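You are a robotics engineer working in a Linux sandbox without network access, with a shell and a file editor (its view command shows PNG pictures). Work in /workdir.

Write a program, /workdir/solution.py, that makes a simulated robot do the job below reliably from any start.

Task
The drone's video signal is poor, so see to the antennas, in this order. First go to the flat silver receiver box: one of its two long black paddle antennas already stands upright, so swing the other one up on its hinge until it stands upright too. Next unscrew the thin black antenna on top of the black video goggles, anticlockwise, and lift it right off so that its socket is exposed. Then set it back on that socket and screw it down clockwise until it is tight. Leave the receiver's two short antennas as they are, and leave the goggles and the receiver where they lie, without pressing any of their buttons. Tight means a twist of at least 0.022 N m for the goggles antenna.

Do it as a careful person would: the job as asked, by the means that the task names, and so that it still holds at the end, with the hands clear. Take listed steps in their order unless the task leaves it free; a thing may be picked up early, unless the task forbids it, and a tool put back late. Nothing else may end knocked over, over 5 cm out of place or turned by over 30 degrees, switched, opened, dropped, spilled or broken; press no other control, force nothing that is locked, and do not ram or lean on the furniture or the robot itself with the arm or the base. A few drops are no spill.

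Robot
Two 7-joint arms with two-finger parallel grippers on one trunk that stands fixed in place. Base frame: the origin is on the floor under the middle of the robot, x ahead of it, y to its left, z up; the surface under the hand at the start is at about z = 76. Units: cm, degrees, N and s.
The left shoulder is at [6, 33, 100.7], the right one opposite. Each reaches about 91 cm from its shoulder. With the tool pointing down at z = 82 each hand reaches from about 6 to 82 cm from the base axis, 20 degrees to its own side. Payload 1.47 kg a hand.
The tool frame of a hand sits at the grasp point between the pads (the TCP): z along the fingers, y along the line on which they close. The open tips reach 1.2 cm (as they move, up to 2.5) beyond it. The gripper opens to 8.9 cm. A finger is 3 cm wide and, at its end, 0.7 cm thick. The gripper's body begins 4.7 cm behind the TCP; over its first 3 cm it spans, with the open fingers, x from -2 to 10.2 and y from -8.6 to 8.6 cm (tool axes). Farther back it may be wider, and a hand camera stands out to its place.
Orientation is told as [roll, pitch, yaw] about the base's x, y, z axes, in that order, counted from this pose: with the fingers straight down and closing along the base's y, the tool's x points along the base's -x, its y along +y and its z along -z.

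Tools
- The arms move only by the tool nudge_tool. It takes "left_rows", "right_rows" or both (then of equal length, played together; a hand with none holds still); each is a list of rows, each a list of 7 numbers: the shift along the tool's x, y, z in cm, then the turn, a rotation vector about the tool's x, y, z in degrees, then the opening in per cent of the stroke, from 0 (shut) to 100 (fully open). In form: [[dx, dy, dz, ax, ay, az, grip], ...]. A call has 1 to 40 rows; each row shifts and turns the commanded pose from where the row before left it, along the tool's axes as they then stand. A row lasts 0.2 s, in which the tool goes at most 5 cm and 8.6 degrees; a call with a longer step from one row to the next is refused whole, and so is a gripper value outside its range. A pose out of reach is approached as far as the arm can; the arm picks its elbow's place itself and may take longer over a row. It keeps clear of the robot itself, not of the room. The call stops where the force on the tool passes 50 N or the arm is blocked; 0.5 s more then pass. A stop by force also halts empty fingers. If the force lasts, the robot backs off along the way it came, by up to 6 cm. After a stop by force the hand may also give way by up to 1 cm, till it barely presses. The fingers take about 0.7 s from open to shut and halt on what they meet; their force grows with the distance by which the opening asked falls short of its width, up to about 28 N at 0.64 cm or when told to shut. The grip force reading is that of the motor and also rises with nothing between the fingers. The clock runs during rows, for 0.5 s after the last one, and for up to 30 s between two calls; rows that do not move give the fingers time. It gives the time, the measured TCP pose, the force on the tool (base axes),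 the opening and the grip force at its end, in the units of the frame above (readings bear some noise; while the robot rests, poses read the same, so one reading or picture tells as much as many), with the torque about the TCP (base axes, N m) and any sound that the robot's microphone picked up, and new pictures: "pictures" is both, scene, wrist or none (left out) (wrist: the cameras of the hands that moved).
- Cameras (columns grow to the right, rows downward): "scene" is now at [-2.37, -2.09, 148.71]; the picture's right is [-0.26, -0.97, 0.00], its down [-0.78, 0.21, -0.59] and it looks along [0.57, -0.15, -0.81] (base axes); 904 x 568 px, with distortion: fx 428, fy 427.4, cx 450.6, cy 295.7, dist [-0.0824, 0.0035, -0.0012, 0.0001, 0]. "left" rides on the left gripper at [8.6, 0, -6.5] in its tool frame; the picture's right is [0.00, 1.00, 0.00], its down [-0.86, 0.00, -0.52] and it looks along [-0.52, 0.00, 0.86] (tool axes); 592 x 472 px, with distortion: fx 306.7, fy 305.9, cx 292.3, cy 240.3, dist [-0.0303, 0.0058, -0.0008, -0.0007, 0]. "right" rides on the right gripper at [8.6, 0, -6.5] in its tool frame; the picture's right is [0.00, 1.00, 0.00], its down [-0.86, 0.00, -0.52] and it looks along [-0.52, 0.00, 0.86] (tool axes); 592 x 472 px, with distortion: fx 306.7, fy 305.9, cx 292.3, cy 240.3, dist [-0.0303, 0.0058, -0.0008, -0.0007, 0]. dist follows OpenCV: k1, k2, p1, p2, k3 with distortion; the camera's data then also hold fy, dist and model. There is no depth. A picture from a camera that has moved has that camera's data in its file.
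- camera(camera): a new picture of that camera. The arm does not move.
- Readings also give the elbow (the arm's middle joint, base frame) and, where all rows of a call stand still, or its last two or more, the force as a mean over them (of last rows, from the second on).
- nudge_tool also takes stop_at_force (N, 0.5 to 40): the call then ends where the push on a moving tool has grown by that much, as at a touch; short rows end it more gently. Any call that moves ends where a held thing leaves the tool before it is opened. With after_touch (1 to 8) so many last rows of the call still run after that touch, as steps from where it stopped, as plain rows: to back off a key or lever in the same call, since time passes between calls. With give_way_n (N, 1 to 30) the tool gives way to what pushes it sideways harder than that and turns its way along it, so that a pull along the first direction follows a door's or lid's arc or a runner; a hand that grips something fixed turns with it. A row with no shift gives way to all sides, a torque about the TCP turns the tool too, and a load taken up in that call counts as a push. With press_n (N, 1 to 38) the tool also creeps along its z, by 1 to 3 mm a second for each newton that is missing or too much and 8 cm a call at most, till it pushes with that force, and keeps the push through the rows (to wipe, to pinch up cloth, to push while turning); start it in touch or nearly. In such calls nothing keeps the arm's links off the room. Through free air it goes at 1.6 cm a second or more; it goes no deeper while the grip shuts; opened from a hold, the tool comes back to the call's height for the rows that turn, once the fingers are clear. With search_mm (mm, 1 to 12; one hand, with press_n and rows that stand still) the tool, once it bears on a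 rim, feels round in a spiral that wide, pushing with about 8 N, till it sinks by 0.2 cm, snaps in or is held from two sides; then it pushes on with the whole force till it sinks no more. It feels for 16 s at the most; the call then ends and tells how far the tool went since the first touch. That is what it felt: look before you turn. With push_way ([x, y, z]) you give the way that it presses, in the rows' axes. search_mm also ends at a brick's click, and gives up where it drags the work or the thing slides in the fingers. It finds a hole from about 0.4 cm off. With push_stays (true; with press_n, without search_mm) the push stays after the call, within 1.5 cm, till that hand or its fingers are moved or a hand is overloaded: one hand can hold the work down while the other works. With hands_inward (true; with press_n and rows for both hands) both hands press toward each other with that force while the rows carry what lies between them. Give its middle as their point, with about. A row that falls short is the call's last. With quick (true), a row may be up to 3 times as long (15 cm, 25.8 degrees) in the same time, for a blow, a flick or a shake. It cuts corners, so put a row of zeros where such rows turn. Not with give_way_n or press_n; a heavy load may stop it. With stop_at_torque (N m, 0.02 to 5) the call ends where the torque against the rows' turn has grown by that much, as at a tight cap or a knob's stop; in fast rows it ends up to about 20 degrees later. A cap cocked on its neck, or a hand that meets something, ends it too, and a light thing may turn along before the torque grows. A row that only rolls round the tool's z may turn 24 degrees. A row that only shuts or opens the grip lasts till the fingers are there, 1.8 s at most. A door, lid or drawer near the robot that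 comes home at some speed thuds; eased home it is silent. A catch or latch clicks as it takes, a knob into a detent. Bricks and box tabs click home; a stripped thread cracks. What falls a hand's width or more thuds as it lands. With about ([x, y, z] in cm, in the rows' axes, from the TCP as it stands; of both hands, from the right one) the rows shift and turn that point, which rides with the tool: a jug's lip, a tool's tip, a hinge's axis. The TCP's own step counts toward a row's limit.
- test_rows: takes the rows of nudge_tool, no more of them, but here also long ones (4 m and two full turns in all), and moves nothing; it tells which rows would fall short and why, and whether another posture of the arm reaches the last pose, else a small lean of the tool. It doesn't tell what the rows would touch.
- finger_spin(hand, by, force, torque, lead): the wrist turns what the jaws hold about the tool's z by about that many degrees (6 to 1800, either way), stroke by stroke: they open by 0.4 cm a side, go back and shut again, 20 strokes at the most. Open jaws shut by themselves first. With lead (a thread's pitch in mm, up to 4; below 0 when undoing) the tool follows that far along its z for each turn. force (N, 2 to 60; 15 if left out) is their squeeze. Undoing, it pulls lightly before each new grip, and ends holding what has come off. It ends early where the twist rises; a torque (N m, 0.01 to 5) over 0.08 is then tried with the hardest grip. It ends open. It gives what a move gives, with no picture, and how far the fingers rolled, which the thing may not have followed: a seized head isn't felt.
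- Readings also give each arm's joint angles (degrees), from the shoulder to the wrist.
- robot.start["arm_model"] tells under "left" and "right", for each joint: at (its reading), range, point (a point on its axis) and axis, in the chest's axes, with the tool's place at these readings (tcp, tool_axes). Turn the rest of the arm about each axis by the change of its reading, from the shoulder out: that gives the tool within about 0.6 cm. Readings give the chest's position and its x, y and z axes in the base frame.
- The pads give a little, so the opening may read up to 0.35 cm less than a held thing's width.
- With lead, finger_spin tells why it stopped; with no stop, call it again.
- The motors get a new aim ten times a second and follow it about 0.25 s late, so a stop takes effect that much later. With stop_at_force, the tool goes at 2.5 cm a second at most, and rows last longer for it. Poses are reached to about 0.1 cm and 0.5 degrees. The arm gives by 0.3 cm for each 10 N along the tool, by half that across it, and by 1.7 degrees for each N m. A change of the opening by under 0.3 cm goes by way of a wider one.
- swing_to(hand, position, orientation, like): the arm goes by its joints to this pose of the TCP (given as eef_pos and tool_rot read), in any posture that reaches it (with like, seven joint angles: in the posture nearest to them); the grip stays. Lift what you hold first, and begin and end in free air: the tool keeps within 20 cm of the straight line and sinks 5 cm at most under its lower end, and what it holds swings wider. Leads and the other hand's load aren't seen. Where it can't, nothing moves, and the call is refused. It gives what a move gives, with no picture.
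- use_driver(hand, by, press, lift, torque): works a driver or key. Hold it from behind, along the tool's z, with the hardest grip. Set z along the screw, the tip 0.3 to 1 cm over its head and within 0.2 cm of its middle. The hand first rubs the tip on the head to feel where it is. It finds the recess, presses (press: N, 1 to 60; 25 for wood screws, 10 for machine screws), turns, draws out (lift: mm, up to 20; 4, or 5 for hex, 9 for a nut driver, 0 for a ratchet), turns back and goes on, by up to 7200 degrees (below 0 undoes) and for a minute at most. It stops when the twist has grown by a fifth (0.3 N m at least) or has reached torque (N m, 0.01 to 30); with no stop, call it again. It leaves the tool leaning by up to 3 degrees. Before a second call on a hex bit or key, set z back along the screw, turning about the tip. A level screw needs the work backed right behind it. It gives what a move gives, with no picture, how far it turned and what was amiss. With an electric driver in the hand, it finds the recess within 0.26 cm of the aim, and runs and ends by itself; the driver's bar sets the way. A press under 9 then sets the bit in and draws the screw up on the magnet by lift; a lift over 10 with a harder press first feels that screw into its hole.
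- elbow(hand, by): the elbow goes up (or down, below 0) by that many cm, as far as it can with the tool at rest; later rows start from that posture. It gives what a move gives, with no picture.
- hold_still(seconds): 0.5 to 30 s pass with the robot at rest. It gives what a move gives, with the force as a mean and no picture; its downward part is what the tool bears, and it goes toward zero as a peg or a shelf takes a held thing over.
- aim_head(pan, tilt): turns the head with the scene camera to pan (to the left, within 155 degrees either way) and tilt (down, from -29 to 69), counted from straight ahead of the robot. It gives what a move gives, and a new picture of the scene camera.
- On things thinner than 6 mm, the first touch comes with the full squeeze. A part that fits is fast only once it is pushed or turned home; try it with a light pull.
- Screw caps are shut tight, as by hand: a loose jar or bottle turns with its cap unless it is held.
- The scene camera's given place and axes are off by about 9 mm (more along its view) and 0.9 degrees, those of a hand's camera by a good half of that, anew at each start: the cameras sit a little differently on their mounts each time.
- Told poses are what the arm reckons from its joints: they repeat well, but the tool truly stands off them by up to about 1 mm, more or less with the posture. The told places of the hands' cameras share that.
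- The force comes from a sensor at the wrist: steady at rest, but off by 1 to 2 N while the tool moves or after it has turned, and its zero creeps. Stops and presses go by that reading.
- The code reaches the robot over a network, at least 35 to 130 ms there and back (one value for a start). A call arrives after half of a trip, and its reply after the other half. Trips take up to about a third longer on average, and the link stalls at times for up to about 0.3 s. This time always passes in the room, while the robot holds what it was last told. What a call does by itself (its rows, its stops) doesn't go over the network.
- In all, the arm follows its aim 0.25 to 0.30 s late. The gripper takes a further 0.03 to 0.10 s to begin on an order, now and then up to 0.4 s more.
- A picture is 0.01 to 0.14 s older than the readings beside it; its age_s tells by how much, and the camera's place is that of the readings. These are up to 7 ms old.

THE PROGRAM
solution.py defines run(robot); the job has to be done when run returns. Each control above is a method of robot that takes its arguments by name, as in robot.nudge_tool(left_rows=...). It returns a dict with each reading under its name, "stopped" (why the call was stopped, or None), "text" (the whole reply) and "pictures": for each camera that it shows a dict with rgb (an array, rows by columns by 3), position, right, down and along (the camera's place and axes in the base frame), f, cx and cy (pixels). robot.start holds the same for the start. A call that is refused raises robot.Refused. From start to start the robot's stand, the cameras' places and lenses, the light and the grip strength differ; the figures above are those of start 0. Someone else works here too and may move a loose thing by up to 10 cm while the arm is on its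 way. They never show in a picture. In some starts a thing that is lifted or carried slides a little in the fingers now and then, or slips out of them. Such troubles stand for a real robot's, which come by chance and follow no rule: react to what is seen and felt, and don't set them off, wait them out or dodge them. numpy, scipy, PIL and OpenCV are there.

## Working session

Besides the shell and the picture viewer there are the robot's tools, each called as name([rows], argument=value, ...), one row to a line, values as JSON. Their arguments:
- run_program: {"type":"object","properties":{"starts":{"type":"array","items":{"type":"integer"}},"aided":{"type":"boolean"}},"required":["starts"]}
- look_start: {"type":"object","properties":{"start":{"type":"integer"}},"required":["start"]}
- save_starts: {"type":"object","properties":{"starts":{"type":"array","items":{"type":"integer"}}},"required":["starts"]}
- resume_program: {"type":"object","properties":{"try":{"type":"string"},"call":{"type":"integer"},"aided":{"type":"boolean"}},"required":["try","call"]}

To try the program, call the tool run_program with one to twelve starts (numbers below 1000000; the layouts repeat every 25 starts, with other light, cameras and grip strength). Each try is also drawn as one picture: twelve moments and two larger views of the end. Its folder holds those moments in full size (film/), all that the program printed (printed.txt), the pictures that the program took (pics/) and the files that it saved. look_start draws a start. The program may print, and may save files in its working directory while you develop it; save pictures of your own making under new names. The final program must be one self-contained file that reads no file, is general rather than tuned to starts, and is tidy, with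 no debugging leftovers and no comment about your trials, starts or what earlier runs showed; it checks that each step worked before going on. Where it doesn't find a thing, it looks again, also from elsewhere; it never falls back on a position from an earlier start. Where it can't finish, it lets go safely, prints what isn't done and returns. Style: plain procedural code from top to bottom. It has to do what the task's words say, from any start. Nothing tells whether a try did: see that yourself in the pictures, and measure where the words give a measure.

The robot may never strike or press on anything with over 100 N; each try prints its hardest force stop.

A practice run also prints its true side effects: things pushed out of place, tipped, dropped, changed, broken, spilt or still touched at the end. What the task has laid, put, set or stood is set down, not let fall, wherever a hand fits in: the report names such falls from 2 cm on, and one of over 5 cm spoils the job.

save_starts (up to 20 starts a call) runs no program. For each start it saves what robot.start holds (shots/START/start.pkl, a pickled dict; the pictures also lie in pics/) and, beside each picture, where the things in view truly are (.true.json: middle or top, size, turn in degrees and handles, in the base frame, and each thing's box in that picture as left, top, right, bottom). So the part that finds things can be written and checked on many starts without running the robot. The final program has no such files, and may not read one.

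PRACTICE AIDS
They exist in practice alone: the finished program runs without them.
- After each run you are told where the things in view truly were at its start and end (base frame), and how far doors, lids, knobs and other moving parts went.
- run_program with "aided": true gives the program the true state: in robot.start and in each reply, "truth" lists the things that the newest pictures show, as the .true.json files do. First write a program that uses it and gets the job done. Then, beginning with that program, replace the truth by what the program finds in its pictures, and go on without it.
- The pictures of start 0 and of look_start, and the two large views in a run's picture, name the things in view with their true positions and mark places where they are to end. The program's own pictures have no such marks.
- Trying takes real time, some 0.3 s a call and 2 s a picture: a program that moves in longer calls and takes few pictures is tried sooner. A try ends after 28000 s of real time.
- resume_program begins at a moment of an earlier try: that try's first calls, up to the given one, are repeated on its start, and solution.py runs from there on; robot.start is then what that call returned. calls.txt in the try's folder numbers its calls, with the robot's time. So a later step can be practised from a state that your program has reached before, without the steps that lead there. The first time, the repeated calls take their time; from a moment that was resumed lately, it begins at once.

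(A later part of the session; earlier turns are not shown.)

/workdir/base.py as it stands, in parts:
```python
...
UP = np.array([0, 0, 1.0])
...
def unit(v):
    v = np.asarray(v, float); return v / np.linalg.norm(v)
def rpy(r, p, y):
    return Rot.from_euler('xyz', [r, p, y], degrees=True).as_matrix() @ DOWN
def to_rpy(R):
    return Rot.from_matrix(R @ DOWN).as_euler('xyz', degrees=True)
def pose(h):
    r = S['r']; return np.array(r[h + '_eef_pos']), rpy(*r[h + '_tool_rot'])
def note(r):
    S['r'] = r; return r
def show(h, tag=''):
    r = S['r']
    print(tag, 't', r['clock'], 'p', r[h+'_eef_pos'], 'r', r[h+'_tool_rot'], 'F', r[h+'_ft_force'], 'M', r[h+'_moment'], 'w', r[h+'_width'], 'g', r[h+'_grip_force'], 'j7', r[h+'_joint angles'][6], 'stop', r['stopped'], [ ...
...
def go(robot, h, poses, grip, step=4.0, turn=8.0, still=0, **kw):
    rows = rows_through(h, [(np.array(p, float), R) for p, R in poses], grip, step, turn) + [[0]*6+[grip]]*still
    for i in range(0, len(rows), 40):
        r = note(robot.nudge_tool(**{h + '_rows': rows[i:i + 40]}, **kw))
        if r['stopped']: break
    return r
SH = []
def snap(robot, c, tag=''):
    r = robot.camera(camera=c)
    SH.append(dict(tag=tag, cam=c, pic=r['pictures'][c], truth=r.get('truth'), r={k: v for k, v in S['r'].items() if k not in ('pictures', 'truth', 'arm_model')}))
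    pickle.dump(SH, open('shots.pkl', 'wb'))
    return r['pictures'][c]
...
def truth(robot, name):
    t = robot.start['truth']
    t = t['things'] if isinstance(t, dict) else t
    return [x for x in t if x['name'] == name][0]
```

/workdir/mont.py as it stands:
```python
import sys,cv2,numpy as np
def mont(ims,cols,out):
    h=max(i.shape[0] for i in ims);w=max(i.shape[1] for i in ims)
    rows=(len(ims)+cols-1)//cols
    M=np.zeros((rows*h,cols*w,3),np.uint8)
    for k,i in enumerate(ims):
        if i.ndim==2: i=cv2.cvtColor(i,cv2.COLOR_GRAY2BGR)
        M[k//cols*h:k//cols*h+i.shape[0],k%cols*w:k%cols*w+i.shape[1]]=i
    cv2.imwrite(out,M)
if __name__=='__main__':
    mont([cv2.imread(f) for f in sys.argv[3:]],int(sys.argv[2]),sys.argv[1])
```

View /workdir/v/a.png

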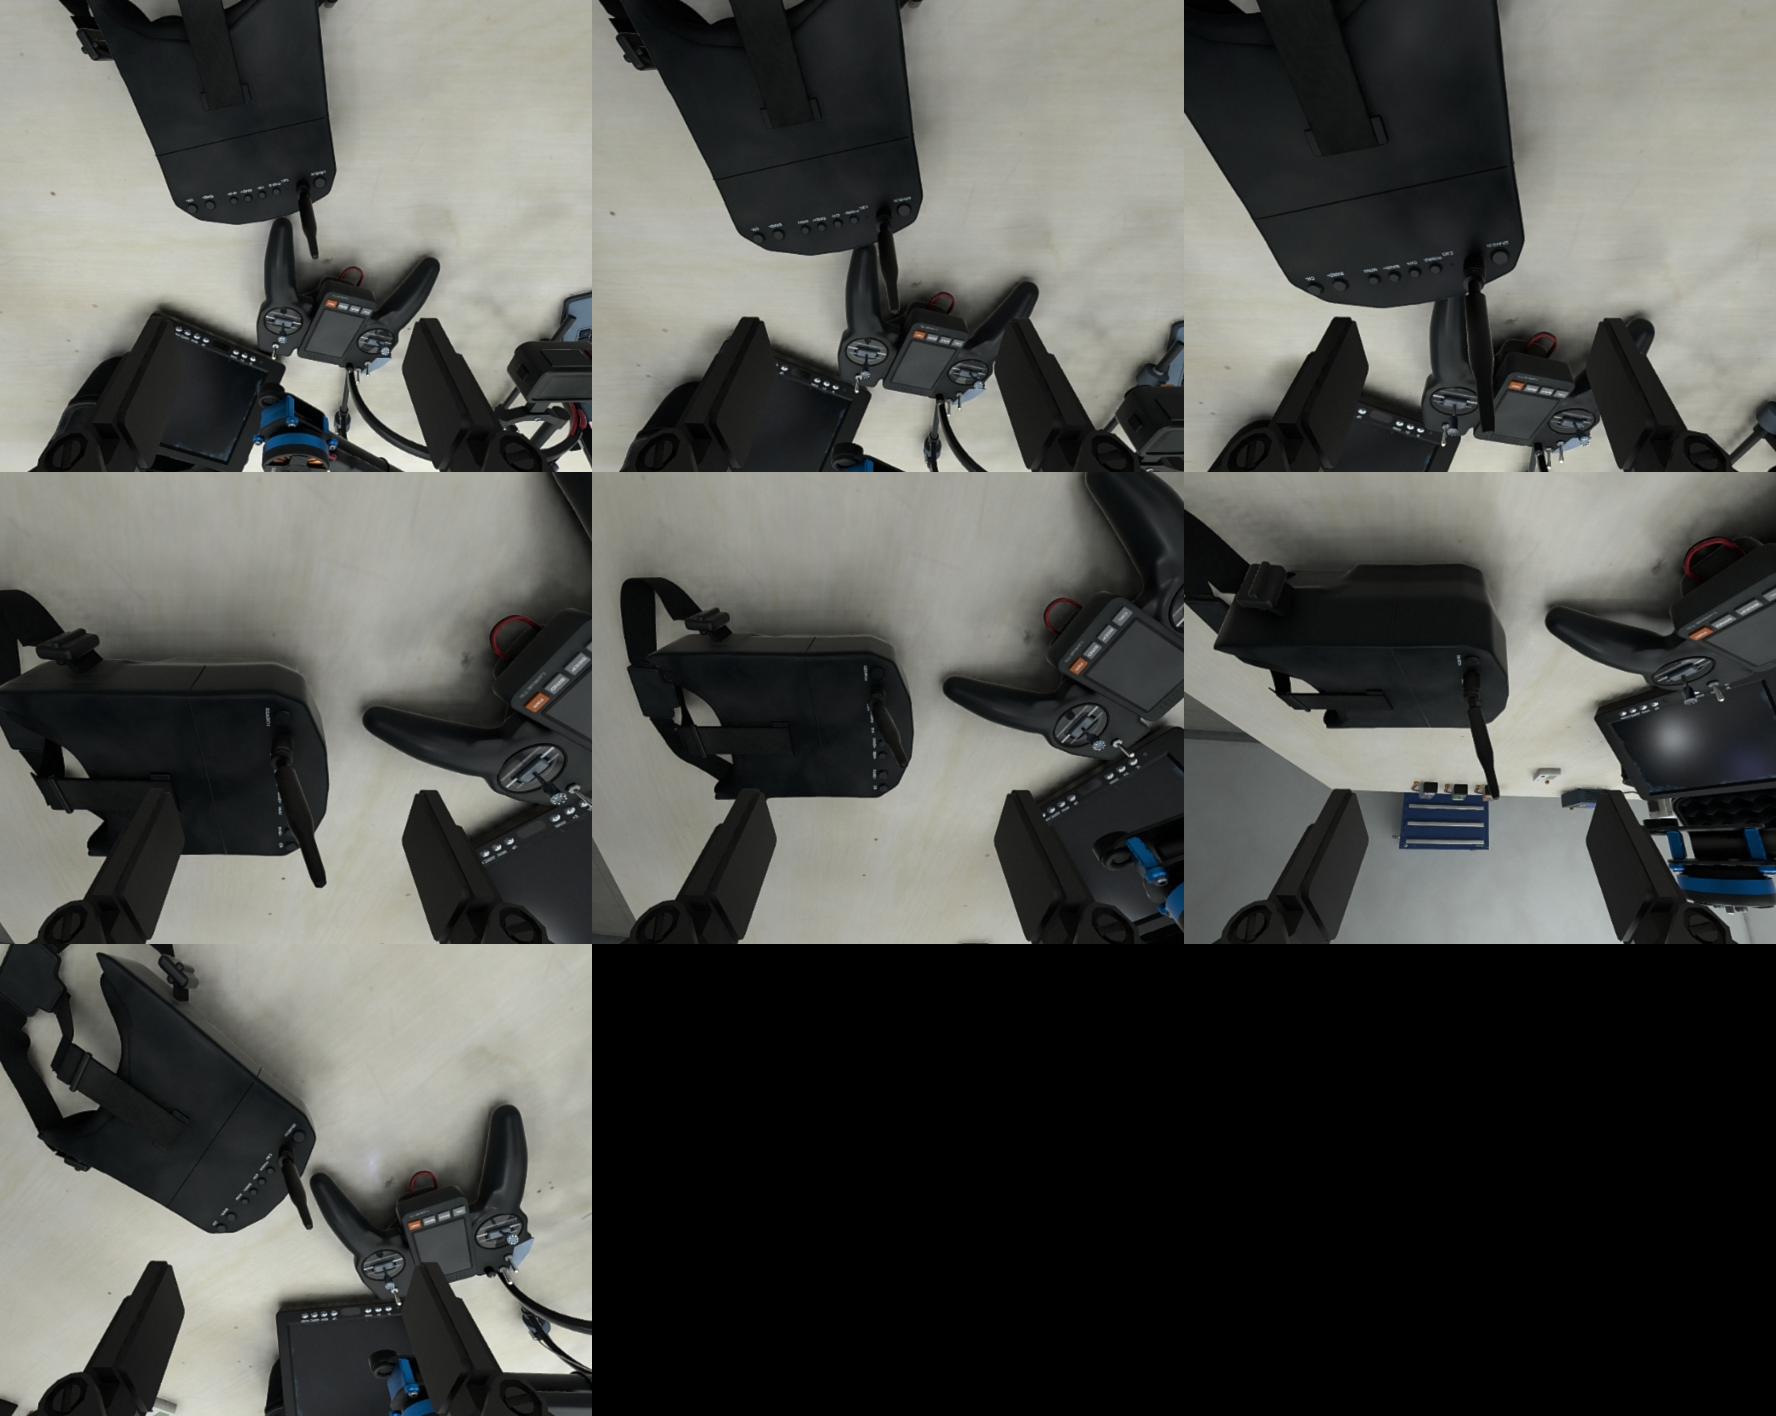

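View /workdir/v/b.png

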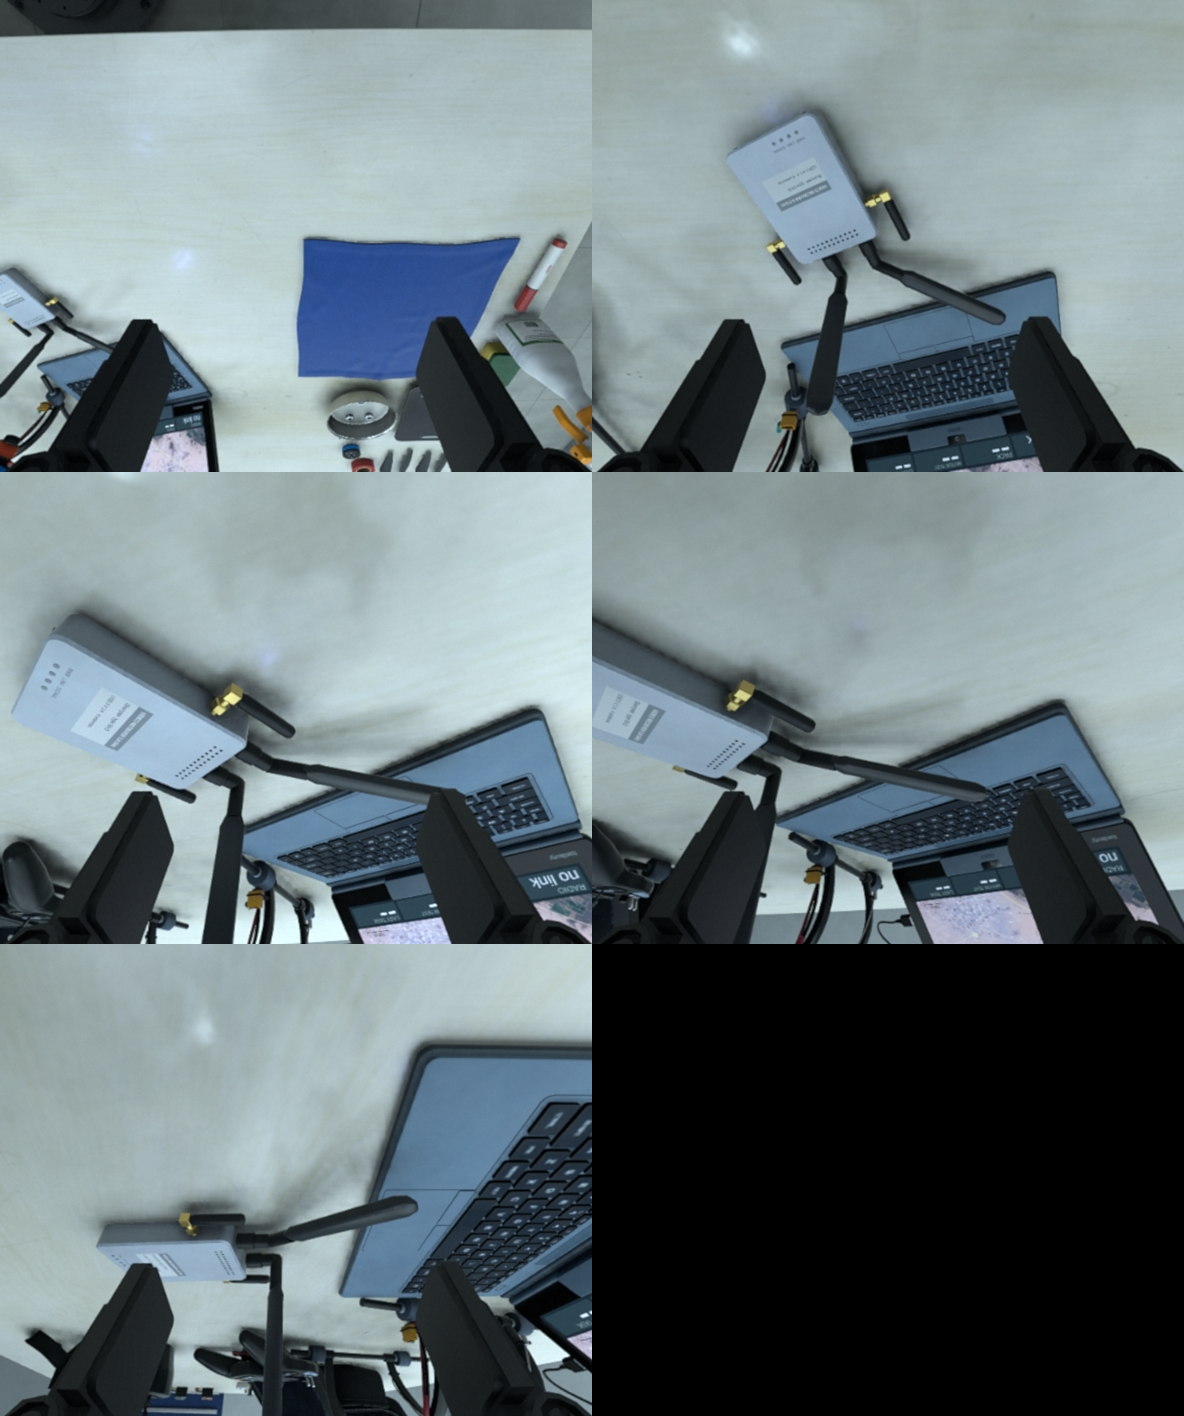

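```bash
cd /workdir; cat > geo.py <<'E'
import numpy as np, cv2, pickle
from mont import mont
def KD(p): return np.array([[p['f'],0,p['cx']],[0,p['fy'],p['cy']],[0,0,1.]]), np.array(p['dist'],float)
def AX(p): return np.array([p['right'],p['down'],p['along']])
def proj(p,X):
    X=np.atleast_2d(np.array(X,float)); K,D=KD(p)
    return cv2.projectPoints((X-p['position'])@AX(p).T,np.zeros(3),np.zeros(3),K,D)[0][:,0]
def rays(p,uv):
    K,D=KD(p); n=cv2.undistortPoints(np.array(uv,float).reshape(-1,1,2),K,D)[:,0]
    d=np.c_[n,np.ones(len(n))]@AX(p); return d/np.linalg.norm(d,axis=1)[:,None]
def onz(p,uv,z):
    d=rays(p,uv); return p['position']+d*((z-p['position'][2])/d[:,2])[:,None]
def tri(obs):
    A=0;b=0
    for p,uv in obs:
        d=rays(p,uv)[0];M=np.eye(3)-np.outer(d,d);A=A+M;b=b+M@p['position']
    X=np.linalg.solve(A,b); return X,[np.round(proj(p,X)[0]-uv,1) for p,uv in obs]
def crop(p,x0,y0,w,h,s=4,g=0.5):
    im=p['rgb'][y0:y0+h,x0:x0+w,::-1]; im=(255*(im/255.)**g).astype(np.uint8)
    return cv2.resize(im,None,fx=s,fy=s,interpolation=cv2.INTER_CUBIC)
E
python3 -c "
from geo import *
S=pickle.load(open('runs/002_start0/shots.pkl','rb'))
P=[s['pic'] for s in S]
mont([crop(P[1],240,240,110,200,5),crop(P[2],240,230,110,200,5),crop(P[4],240,150,110,200,5)],3,'v/a.png')
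"
```

```text
(no output)
```

View /workdir/v/a.png

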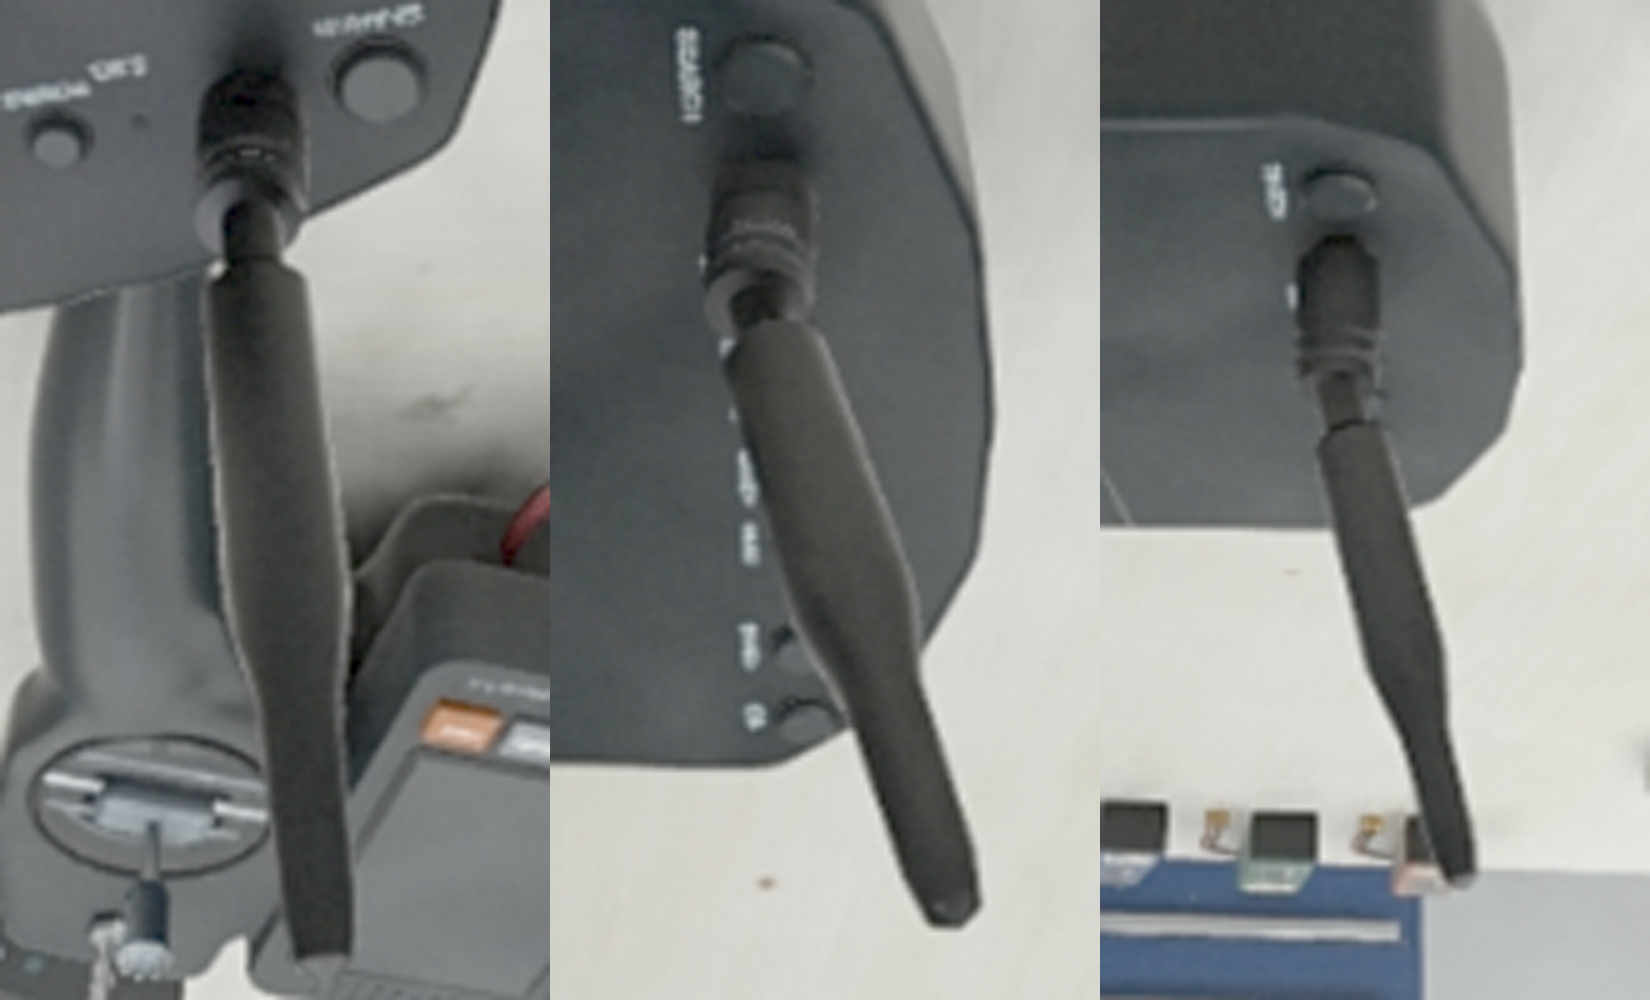

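```bash
cd /workdir; cat > cal.py <<'E'
from geo import *
from scipy.optimize import least_squares
from scipy.spatial.transform import Rotation as Rot
def fix(p,x):
    A=AX(p); q=dict(p); q['position']=p['position']+x[:3]@A
    B=Rot.from_rotvec(np.radians(x[3:6])).as_matrix()@A
    q['right'],q['down'],q['along']=B; return q
def feats(p):
    g=cv2.cvtColor(p['rgb'],cv2.COLOR_RGB2GRAY); g=(255*(g/255.)**.6).astype(np.uint8)
    k,d=cv2.SIFT_create(contrastThreshold=0.02,enable_precise_upscale=True).detectAndCompute(g,None)
    return np.array([a.pt for a in k]),d
def calib(P,verbose=True):
    F=[feats(p) for p in P]; M=[]
    for i in range(len(P)):
        for j in range(i):
            m=[a for a,b in cv2.BFMatcher().knnMatch(F[i][1],F[j][1],k=2) if a.distance<.8*b.distance]
            if not m: continue
            u=F[i][0][[a.queryIdx for a in m]];v=F[j][0][[a.trainIdx for a in m]]
            k=np.linalg.norm(u-v,axis=1)>4
            if k.sum(): M.append((i,j,u[k],v[k]))
    def res(x):
        Q=[fix(p,x) for p in P]; o=[]
        for i,j,u,v in M:
            a=rays(Q[i],u);b=rays(Q[j],v);t=Q[i]['position']-Q[j]['position'];t/=np.linalg.norm(t)
            o.append(306*np.sum(np.cross(t,a)*b,1)/np.sqrt(np.sum(np.cross(t,a)**2+np.cross(t,b)**2,1)))
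        return np.concatenate(o)
    x=np.zeros(6)
    for s in (5,2,.6):
        r=least_squares(res,x,loss='cauchy',f_scale=s);x=r.x
    e=res(x)
    if verbose: print('cal',x.round(3),len(e),(abs(e)<1).sum(),[(i,j,len(u)) for i,j,u,v in M])
    return x
if __name__=='__main__':
    S=pickle.load(open('runs/002_start0/shots.pkl','rb'))
    P=[s['pic'] for s in S]
    x=calib(P[:6]); Q=[fix(p,x) for p in P[:6]]
    calib([P[0],P[3],P[5]])
    org={1:(240,240,0),2:(240,230,550),4:(240,150,1100)}
    def o(i,u,v): return (Q[i],np.array([org[i][0]+(u-org[i][2]+.5)/5-.5,org[i][1]+(v+.5)/5-.5]))
    print('search',tri([o(1,380,90),o(2,762,78),o(4,1340,197)]))
    print('tip',tri([o(1,322,965),o(2,952,905),o(4,1462,880)]))
    print('barrel top',tri([o(1,250,222),o(2,757,300),o(4,1338,378)]))
    print('barrel foot',tri([o(1,248,110),o(2,763,190),o(4,1338,265)]))
    print('whip foot',tri([o(1,256,290),o(2,775,355),o(4,1350,438)]))
    print('shoulder',tri([o(1,288,610),o(2,850,590),o(4,1405,665)]))
    print('neck',tri([o(1,300,700),o(2,880,690),o(4,1424,730)]))
    xl=calib(P[6:10]); pickle.dump((x,xl),open('cal0.pkl','wb'))
    mont([crop(P[6],120,100,310,320,3,1),crop(P[9],80,150,350,320,3,.7)],2,'v/a.png')
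E
python3 cal.py
```

```text
cal [-0.056 -0.636 -0.852  0.099  0.019  0.323] 1402 422 [(1, 0, 139), (2, 0, 73), (2, 1, 64), (3, 0, 75), (3, 1, 76), (3, 2, 144), (4, 0, 69), (4, 1, 47), (4, 2, 91), (4, 3, 76), (5, 0, 167), (5, 1, 91), (5, 2, 95), (5, 3, 132), (5, 4, 63)]
cal [ -8.733  11.955  -9.955  -0.191 -34.694  58.525] 374 154 [(1, 0, 75), (2, 0, 167), (2, 1, 132)]
search (array([ 58.36887137, -25.34242249,  84.24896903]), [array([ 0.7, -0.7]), array([1., 1.]), array([-0.5, -0.2])])
tip (array([ 59.92243962, -26.1465074 ,  92.12378925]), [array([ 0.5, -1.3]), array([1.3, 1.8]), array([-0.5, -0.2])])
barrel top (array([ 58.60119153, -26.67168586,  86.06035391]), [array([ 0.6, -1.5]), array([1.2, 0.6]), array([-0.1,  0.5])])
barrel foot (array([ 58.57575813, -26.69480711,  84.34770063]), [array([ 0.8, -0.5]), array([0.5, 1.6]), array([-0.2, -0.6])])
whip foot (array([ 58.75894586, -26.61413064,  86.866725  ]), [array([ 0.5, -1. ]), array([0.7, 0.7]), array([-0. ,  0.2])])
shoulder (array([ 59.3666841 , -26.31843018,  89.74240401]), [array([ 1.4, -2.4]), array([1.3, 2.9]), array([-0.1, -0.2])])
neck (array([ 59.54540961, -26.28560748,  90.49070819]), [array([0.1, 0. ]), array([0.9, 0.2]), array([-0.6, -0.1])])
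cal [ 0.255  0.137  0.313 -0.322  0.298 -0.417] 585 279 [(1, 0, 89), (2, 0, 78), (2, 1, 273), (3, 0, 36), (3, 1, 51), (3, 2, 58)]
```

View /workdir/v/a.png

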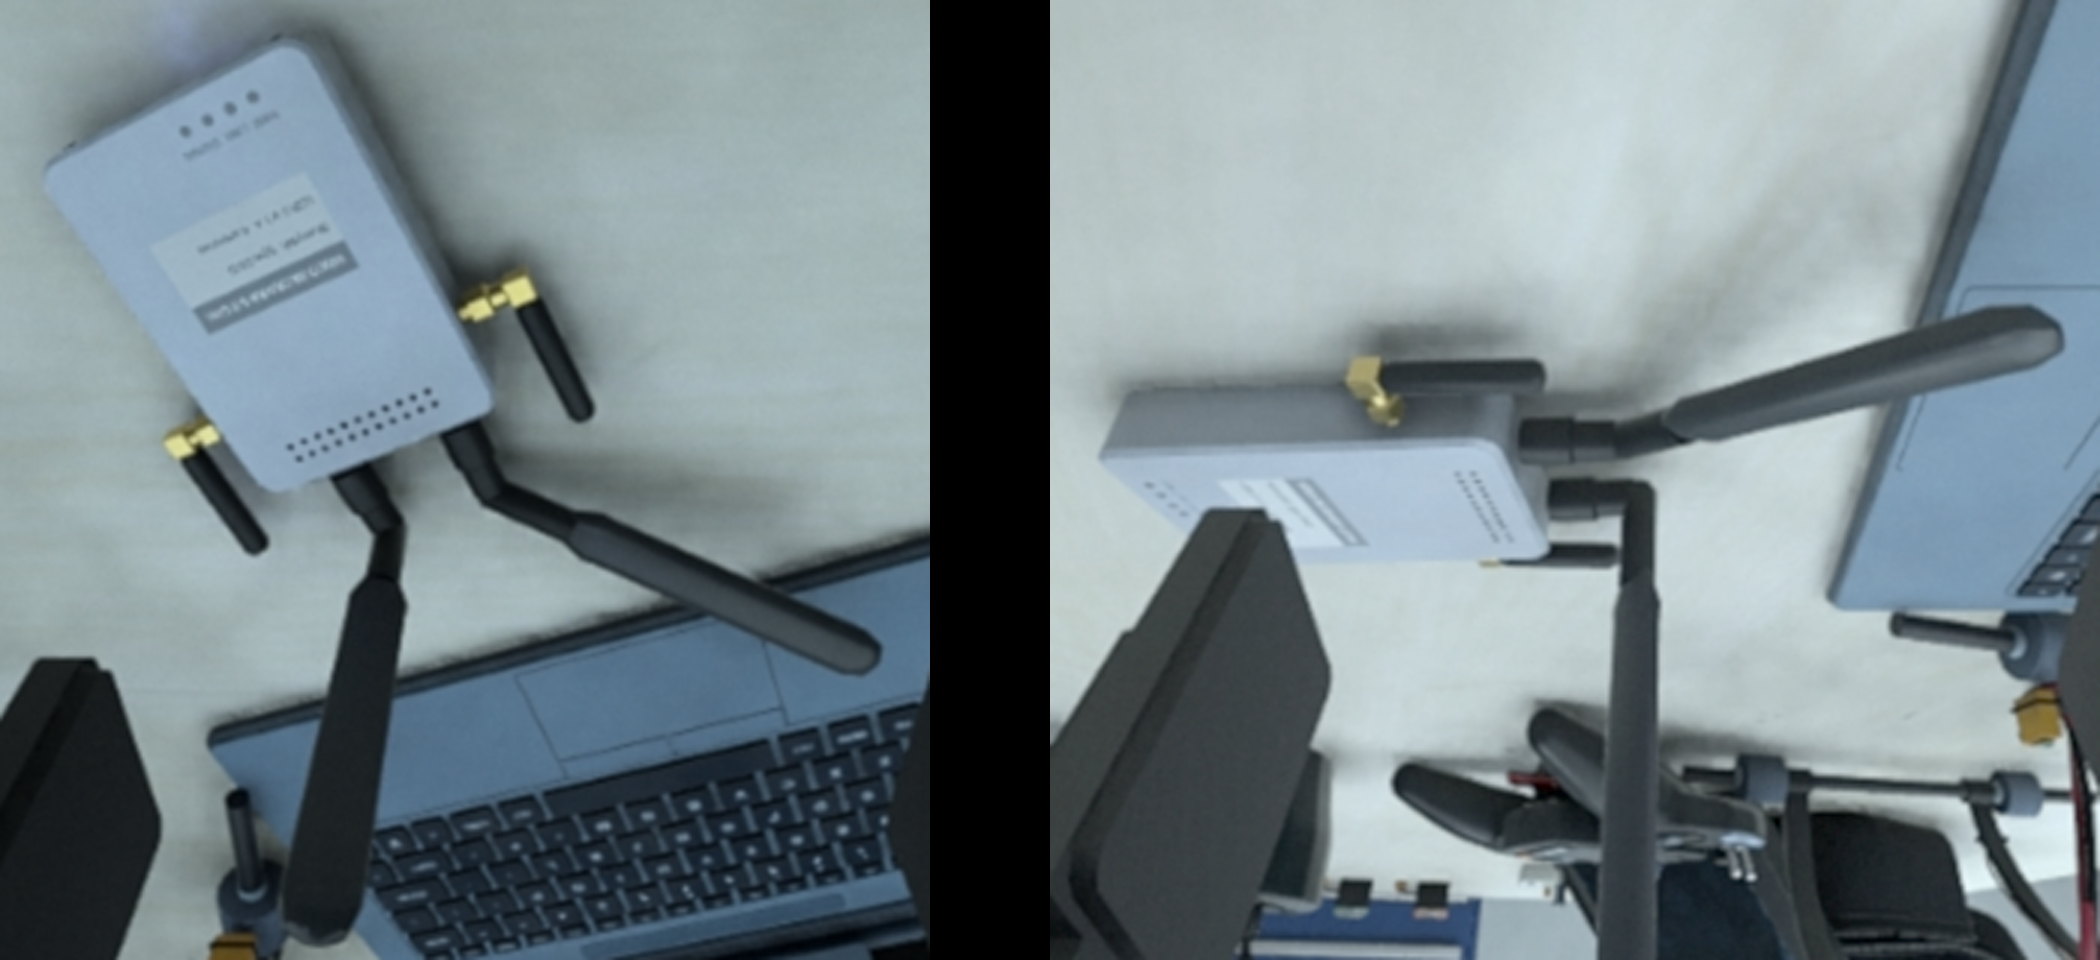

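```bash
cd /workdir; cat >> base.py <<'E'
def turn(axis, deg): return Rot.from_rotvec(unit(axis) * np.radians(deg)).as_matrix()
def frame(z, y):
    z = unit(z); y = unit(y - z * (y @ z)); return np.column_stack([np.cross(y, z), y, z])
def pct(w): return float(np.clip(w / 8.87 * 100, 0, 100))
def tr(robot, r, names):
    for t in r['truth']:
        if any(n in t['name'] for n in names): print('   T', {k: v for k, v in t.items() if k not in ('box', 'handles', 'moves', 'shut_open')})
E
cat > e2.py <<'E'
def run(robot):
    note(robot.start)
    t = truth(robot, 'first receiver paddle antenna')
    pv = np.array(t['pivot']); a = unit(t['axis']); dh = np.cross(UP, a)
    go(robot, 'right', [([42, -27, 106], rpy(0, 0, 0))], 100)
    h = 'left'
    N = ['paddle', 'video receiver']
    def pad(ang, r): return pv + turn(a, ang) @ dh * r
    R = turn(a, -25) @ frame(-UP + a * 0.15, a)
    print(to_rpy(R))
    g = pad(13.7, 11.3) - R[:, 2] * 1.6
    go(robot, h, [([50, 35, 104], rpy(0, 0, -60)), (g - R[:, 2] * 7, R)], pct(3.5), still=2); show(h); snap(robot, h)
    go(robot, h, [(g, R)], pct(3.5), step=1, stop_at_force=4); show(h); snap(robot, h)
    go(robot, h, [], pct(1.0), still=3); show(h)
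    for a0 in (0, 16):
        go(robot, h, [(pv + turn(a, k) @ (g - pv), turn(a, k) @ R) for k in np.arange(a0 + 2, a0 + 17, 2)], pct(1.0), still=3); show(h)
    snap(robot, h); tr(robot, SH[-1], N)
    go(robot, h, [], pct(3.5), still=3); show(h)
    p, R = pose(h)
    go(robot, h, [(p + dh * 5 + UP * 2, R)], pct(3.5)); show(h)
    snap(robot, h); tr(robot, SH[-1], N)
    R = frame(a - UP * 0.9, dh)
    def push(ang, gap=0): return pad(ang, 11) - turn(a, ang) @ UP * (1.25 + gap) - R[:, 2] * 1.0
    go(robot, h, [(push(45, 2) + dh * 4 - a * 3 + UP * 3, R), (push(45, 1.5) + dh * 2 + UP * 1, R)], 0, still=2); show(h)
    snap(robot, h); tr(robot, SH[-1], N)
    for a0, a1 in ((45, 60), (60, 75), (75, 87), (87, 93)):
        go(robot, h, [(push(k), R) for k in np.arange(a0, a1 + 1, 3)], 0, step=1, still=3); show(h)
        snap(robot, h); tr(robot, SH[-1], N)
    go(robot, h, [(push(90, 2), R), (push(90, 2) - a * 12 + UP * 6, rpy(0, 0, -20))], 0, still=3); show(h)
    snap(robot, h); tr(robot, SH[-1], N)
E
cat base.py e2.py > solution.py
```

```text
(no output)
```

run_program(starts=[0], aided=true)

```text
start 0: the program ran to its end; ended at 37 s after 24 calls; force stops 0; side effects: none; picture: runs/003_start0/film.png
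truly, at the start (base frame, cm): first receiver paddle antenna middle [68.6, 26.1, 78.7], turned to 13.7 degrees (shut 14.0, open 90.0); video goggles middle [53.1, -32.3, 80.3], turned -79.0 degrees; goggles antenna middle [59.1, -26.6, 88.5], turned -79.0 degrees; front right motor middle [73.7, -27.3, 97.0], turned to -0.0 degrees (shut 0.0, open 360.0); goggles power button middle [59.1, -28.8, 84.2], slid to -0.0 (shut 0.0, open 0.1); goggles search button middle [58.4, -25.5, 84.3], slid to -0.0 (shut 0.0, open 0.1); goggles channel up button middle [59.4, -30.0, 84.2], slid to -0.0 (shut 0.0, open 0.1); goggles band up button middle [59.7, -31.1, 84.2], slid to -0.0 (shut 0.0, open 0.1); goggles menu button middle [59.9, -32.2, 84.2], slid to -0.0 (shut 0.0, open 0.1); goggles band down button middle [60.3, -34.2, 84.2], slid to -0.0 (shut 0.0, open 0.1); goggles channel down button middle [60.6, -35.7, 84.2], slid to -0.0 (shut 0.0, open 0.1); transmitter power button middle [73.2, -23.3, 81.7], slid to -0.0 (shut 0.0, open 0.1); transmitter bind button middle [73.6, -22.0, 81.7], slid to -0.0 (shut 0.0, open 0.1); pitch stick middle [76.7, -28.7, 83.0], turned to 0.0 degrees (shut 0.0, open 25.0); transmitter beeper button middle [74.0, -20.7, 81.7], slid to -0.0 (shut 0.0, open 0.1); transmitter calibrate button middle [74.4, -19.3, 81.7], slid to -0.0 (shut 0.0, open 0.1)
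truly, at the end (base frame, cm): first receiver paddle antenna middle [66.5, 18.8, 83.7], turned to 90.0 degrees (shut 14.0, open 90.0); video goggles middle [53.1, -32.3, 80.3], turned -79.0 degrees; first receiver stub antenna middle [61.8, 20.4, 77.2], turned to -0.0 degrees (shut 0.0, open 90.0); front left motor middle [73.7, 18.7, 97.0], turned to -0.0 degrees (shut 0.0, open 360.0); second receiver paddle antenna middle [68.2, 15.8, 83.9], turned to 88.9 degrees (shut 13.0, open 90.0); video receiver middle [61.3, 14.2, 77.0], turned -65.0 degrees; goggles antenna middle [59.1, -26.6, 88.5], turned -79.0 degrees; goggles top strap middle [42.6, -34.0, 80.2], its own corners [[44.8, -34.6, 84.3], [44.7, -32.2, 84.3], [39.7, -33.6, 76.3], [40.2, -35.9, 76.3]], 61% lying open; second receiver stub antenna middle [66.7, 10.9, 77.2], turned to -0.0 degrees (shut 0.0, open 90.0); goggles search button middle [58.4, -25.5, 84.3], slid to -0.0 (shut 0.0, open 0.1); primary touchpad button middle [76.9, 28.2, 76.9], slid to -0.0 (shut 0.0, open 0.1); fn key middle [76.5, 34.2, 77.0], slid to -0.0 (shut 0.0, open 0.1); control key middle [75.8, 36.1, 77.0], slid to -0.0 (shut 0.0, open 0.1); menu key middle [77.1, 32.5, 77.0], slid to -0.0 (shut 0.0, open 0.1); first goggles side strap middle [39.6, -26.2, 77.7], its own corners [[45.1, -25.1, 79.5], [43.8, -25.2, 81.6], [35.7, -31.9, 76.3], [38.1, -31.9, 76.3]], 59% lying open; alt key middle [77.6, 30.9, 77.0], slid to -0.0 (shut 0.0, open 0.1)
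truly, parts that move: first receiver paddle antenna turns from 14 (shut) to 90 (open) degrees: 13.7 at the start, 13.7 to 90 on the way, 90 at the end; front right motor turns from 0 (shut) to 360 (open) degrees: -0 at the start, -0 to -0 on the way, -0 at the end; goggles power button slides from 0 (shut) to 1 (open) mm: -0 at the start, -0 to -0 on the way, -0 at the end; goggles search button slides from 0 (shut) to 1 (open) mm: -0 at the start, -0 to -0 on the way, -0 at the end; goggles channel up button slides from 0 (shut) to 1 (open) mm: -0 at the start, -0 to -0 on the way, -0 at the end; goggles band up button slides from 0 (shut) to 1 (open) mm: -0 at the start, -0 to -0 on the way, -0 at the end; goggles menu button slides from 0 (shut) to 1 (open) mm: -0 at the start, -0 to -0 on the way, -0 at the end; goggles band down button slides from 0 (shut) to 1 (open) mm: -0 at the start, -0 to -0 on the way, -0 at the end
.1] r [0.2, -47.8, -20.3] F [-1.8, 0.8, 2.0] M [0.02, 0.07, -0.01] w 0.0 g 20.4 j7 37.5 stop None ["left joints allow a turn about the tool's z of: [240.0, -190.0]"]
   T {'name': 'first receiver paddle antenna', 'centre': [67.2, 21.1, 83.6], 'axis': [0.96, -0.28, 0.0], 'pivot': [66.8, 19.8, 77.1], 'now': 79.0}
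   T {'name': 'second receiver paddle antenna', 'centre': [68.6, 16.9, 83.9], 'axis': [-0.23, -0.97, 0.0], 'pivot': [68.4, 16.9, 77.1], 'now': 88.9}
   T {'name': 'video receiver', 'centre': [61.8, 15.0, 77.0], 'size': [10.1, 13.1, 2.0], 'yaw': -62.0, 'tilt': 0, 'foot_top_z': [76.0, 78.0]}
 t 31.6 p [66.23, 22.05, 88.63] r [0.1, -47.9, -20.7] F [-1.3, 1.1, 1.9] M [-0.02, 0.09, -0.05] w 0.0 g 21.0 j7 36.6 stop None ["left joints allow a turn about the tool's z of: [300.0, -190.0]"]
   T {'name': 'first receiver paddle antenna', 'centre': [66.8, 19.8, 83.7], 'axis': [0.96, -0.28, 0.0], 'pivot': [66.8, 19.8, 77.1], 'now': 90.0}
   T {'name': 'second receiver paddle antenna', 'centre': [68.6, 16.9, 83.9], 'axis': [-0.23, -0.97, 0.0], 'pivot': [68.4, 16.9, 77.1], 'now': 88.9}
   T {'name': 'video receiver', 'centre': [61.8, 15.0, 77.0], 'size': [10.1, 13.1, 2.0], 'yaw': -62.0, 'tilt': 0, 'foot_top_z': [76.0, 78.0]}
 t 33.5 p [65.9, 20.98, 88.84] r [0.2, -48.3, -20.3] F [-1.6, 0.9, 1.7] M [-0.01, 0.05, -0.04] w 0.0 g 21.3 j7 34.3 stop None ["left joints allow a turn about the tool's z of: [300.0, -180.0]"]
   T {'name': 'first receiver paddle antenna', 'centre': [66.5, 18.8, 83.7], 'axis': [0.95, -0.32, 0.0], 'pivot': [66.5, 18.8, 77.1], 'now': 90.0}
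   T {'name': 'second receiver paddle antenna', 'centre': [68.2, 15.8, 83.9], 'axis': [-0.27, -0.96, 0.0], 'pivot': [68.0, 15.8, 77.1], 'now': 88.9}
   T {'name': 'video receiver', 'centre': [61.3, 14.2, 77.0], 'size': [10.1, 13.1, 2.0], 'yaw': -65.0, 'tilt': 0, 'foot_top_z': [76.0, 78.0]}
 t 36.5 p [55.45, 27.62, 94.79] r [-0.3, 0.1, -19.9] F [-1.2, 1.8, 1.0] M [-0.25, -0.16, 0.0] w 0.0 g 21.2 j7 14.0 stop None ["left joints allow a turn about the tool's z of: [200.0, -180.0]"]
   T {'name': 'first receiver paddle antenna', 'centre': [66.5, 18.8, 83.7], 'axis': [0.95, -0.32, 0.0], 'pivot': [66.5, 18.8, 77.1], 'now': 90.0}
   T {'name': 'second receiver paddle antenna', 'centre': [68.2, 15.8, 83.9], 'axis': [-0.27, -0.96, 0.0], 'pivot': [68.0, 15.8, 77.1], 'now': 88.9}
   T {'name': 'video receiver', 'centre': [61.3, 14.2, 77.0], 'size': [10.1, 13.1, 2.0], 'yaw': -65.0, 'tilt': 0, 'foot_top_z': [76.0, 78.0]}
```

```bash
cd /workdir; cat > pr.sh <<'E'
#!/bin/bash
sed -e 's/\["[a-z]* joints allow a turn about the tool.s z of: /[/' -e "s/'//g" -e 's/{name: //' -e 's/ receiver paddle antenna//' -e 's/size: [^]]*], //' $1/printed.txt | cut -c1-${2:-260}
E
chmod +x pr.sh; ./pr.sh runs/003_start0 | head -34; python3 -c "
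from geo import *
S=pickle.load(open('runs/003_start0/shots.pkl','rb'))
mont([S[i]['pic']['rgb'][...,::-1] for i in (1,2,4,5,7,9)],3,'v/a.png')
"
```

```text
[   8.53076561  -25.         -110.42233302]
 t 5.7 p [70.22, 34.3, 87.43] r [8.6, -25.1, -110.2] F [2.2, -1.6, -1.5] M [0.1, 0.27, -0.14] w 3.55 g 0.1 j7 57.0 stop None [[260.0, -130.0]"]
 t 9.3 p [70.14, 31.09, 81.24] r [8.6, -25.1, -110.7] F [0.2, 0.3, -0.4] M [-0.07, 0.01, -0.01] w 3.55 g 0.1 j7 56.2 stop None [[260.0, -130.0]"]
 t 10.9 p [70.04, 31.08, 81.17] r [8.3, -24.9, -110.8] F [0.1, 0.8, -0.4] M [0.02, 0.18, -0.16] w 1.72 g 19.0 j7 56.3 stop None [[260.0, -130.0]"]
 t 13.8 p [69.63, 29.64, 84.32] r [8.5, -8.8, -110.3] F [0.5, 0.8, -0.3] M [-0.01, 0.07, 0.0] w 1.68 g 27.6 j7 65.9 stop None [[270.0, -120.0]"]
 t 16.6 p [68.68, 27.34, 86.77] r [8.4, 6.8, -110.3] F [-0.2, 0.4, 0.1] M [-0.15, 0.11, -0.01] w 1.68 g 26.9 j7 80.8 stop None [[280.0, -130.0]"]
   T first, centre: [68.2, 24.3, 81.9], axis: [0.94, -0.33, 0.08], pivot: [67.0, 19.7, 77.3], now: 49.4}
   T second, centre: [68.1, 17.4, 84.4], axis: [-0.28, -0.95, 0.09], pivot: [68.4, 16.7, 77.7], now: 90.0}
 t 18.2 p [68.66, 27.35, 86.77] r [8.9, 6.9, -110.2] F [-0.2, 0.9, -0.1] M [-0.12, -0.05, -0.03] w 3.52 g 0.0 j7 80.9 stop None [[280.0, -130.0]"]
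 t 19.3 p [70.38, 31.97, 88.65] r [8.8, 6.8, -110.2] F [-0.2, 0.5, -0.3] M [-0.07, -0.05, -0.01] w 3.52 g 0.1 j7 75.9 stop None [[270.0, -130.0]"]
   T first, centre: [68.1, 24.4, 81.9], axis: [0.96, -0.28, 0.0], pivot: [66.8, 20.0, 77.1], now: 46.7}
 t 23.4 p [69.76, 31.36, 84.68] r [0.3, -47.7, -20.8] F [-1.5, 0.9, 1.7] M [-0.01, 0.05, -0.03] w 0.0 g 21.6 j7 43.0 stop None [[240.0, -200.0]"]
   T first, centre: [68.1, 24.4, 81.9], axis: [0.96, -0.28, 0.0], pivot: [66.8, 20.0, 77.1], now: 46.7}
 t 26.6 p [67.92, 26.58, 86.69] r [-0.3, -48.3, -20.3] F [-1.8, 0.9, 1.7] M [-0.01, 0.03, -0.02] w 0.0 g 21.3 j7 38.0 stop None [[240.0, -190.0]"]
   T first, centre: [67.6, 22.5, 83.1], axis: [0.96, -0.28, 0.0], pivot: [66.8, 19.9, 77.1], now: 65.2}
   T second, centre: [68.6, 16.9, 83.9], axis: [-0.23, -0.97, 0.0], pivot: [68.4, 16.9, 77.1], now: 88.9}
 t 29.2 p [67.03, 24.18, 88.1] r [0.2, -47.8, -20.3] F [-1.8, 0.8, 2.0] M [0.02, 0.07, -0.01] w 0.0 g 20.4 j7 37.5 stop None [[240.0, -190.0]"]
   T first, centre: [67.2, 21.1, 83.6], axis: [0.96, -0.28, 0.0], pivot: [66.8, 19.8, 77.1], now: 79.0}
   T second, centre: [68.6, 16.9, 83.9], axis: [-0.23, -0.97, 0.0], pivot: [68.4, 16.9, 77.1], now: 88.9}
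   T video receiver, centre: [61.8, 15.0, 77.0], yaw: -62.0, tilt: 0, foot_top_z: [76.0, 78.0]}
 t 31.6 p [66.23, 22.05, 88.63] r [0.1, -47.9, -20.7] F [-1.3, 1.1, 1.9] M [-0.02, 0.09, -0.05] w 0.0 g 21.0 j7 36.6 stop None [[300.0, -190.0]"]
   T first, centre: [66.8, 19.8, 83.7], axis: [0.96, -0.28, 0.0], pivot: [66.8, 19.8, 77.1], now: 90.0}
   T second, centre: [68.6, 16.9, 83.9], axis: [-0.23, -0.97, 0.0], pivot: [68.4, 16.9, 77.1], now: 88.9}
   T video receiver, centre: [61.8, 15.0, 77.0], yaw: -62.0, tilt: 0, foot_top_z: [76.0, 78.0]}
 t 33.5 p [65.9, 20.98, 88.84] r [0.2, -48.3, -20.3] F [-1.6, 0.9, 1.7] M [-0.01, 0.05, -0.04] w 0.0 g 21.3 j7 34.3 stop None [[300.0, -180.0]"]
   T first, centre: [66.5, 18.8, 83.7], axis: [0.95, -0.32, 0.0], pivot: [66.5, 18.8, 77.1], now: 90.0}
   T second, centre: [68.2, 15.8, 83.9], axis: [-0.27, -0.96, 0.0], pivot: [68.0, 15.8, 77.1], now: 88.9}
   T video receiver, centre: [61.3, 14.2, 77.0], yaw: -65.0, tilt: 0, foot_top_z: [76.0, 78.0]}
 t 36.5 p [55.45, 27.62, 94.79] r [-0.3, 0.1, -19.9] F [-1.2, 1.8, 1.0] M [-0.25, -0.16, 0.0] w 0.0 g 21.2 j7 14.0 stop None [[200.0, -180.0]"]
   T first, centre: [66.5, 18.8, 83.7], axis: [0.95, -0.32, 0.0], pivot: [66.5, 18.8, 77.1], now: 90.0}
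   T second, centre: [68.2, 15.8, 83.9], axis: [-0.27, -0.96, 0.0], pivot: [68.0, 15.8, 77.1], now: 88.9}
   T video receiver, centre: [61.3, 14.2, 77.0], yaw: -65.0, tilt: 0, foot_top_z: [76.0, 78.0]}
```

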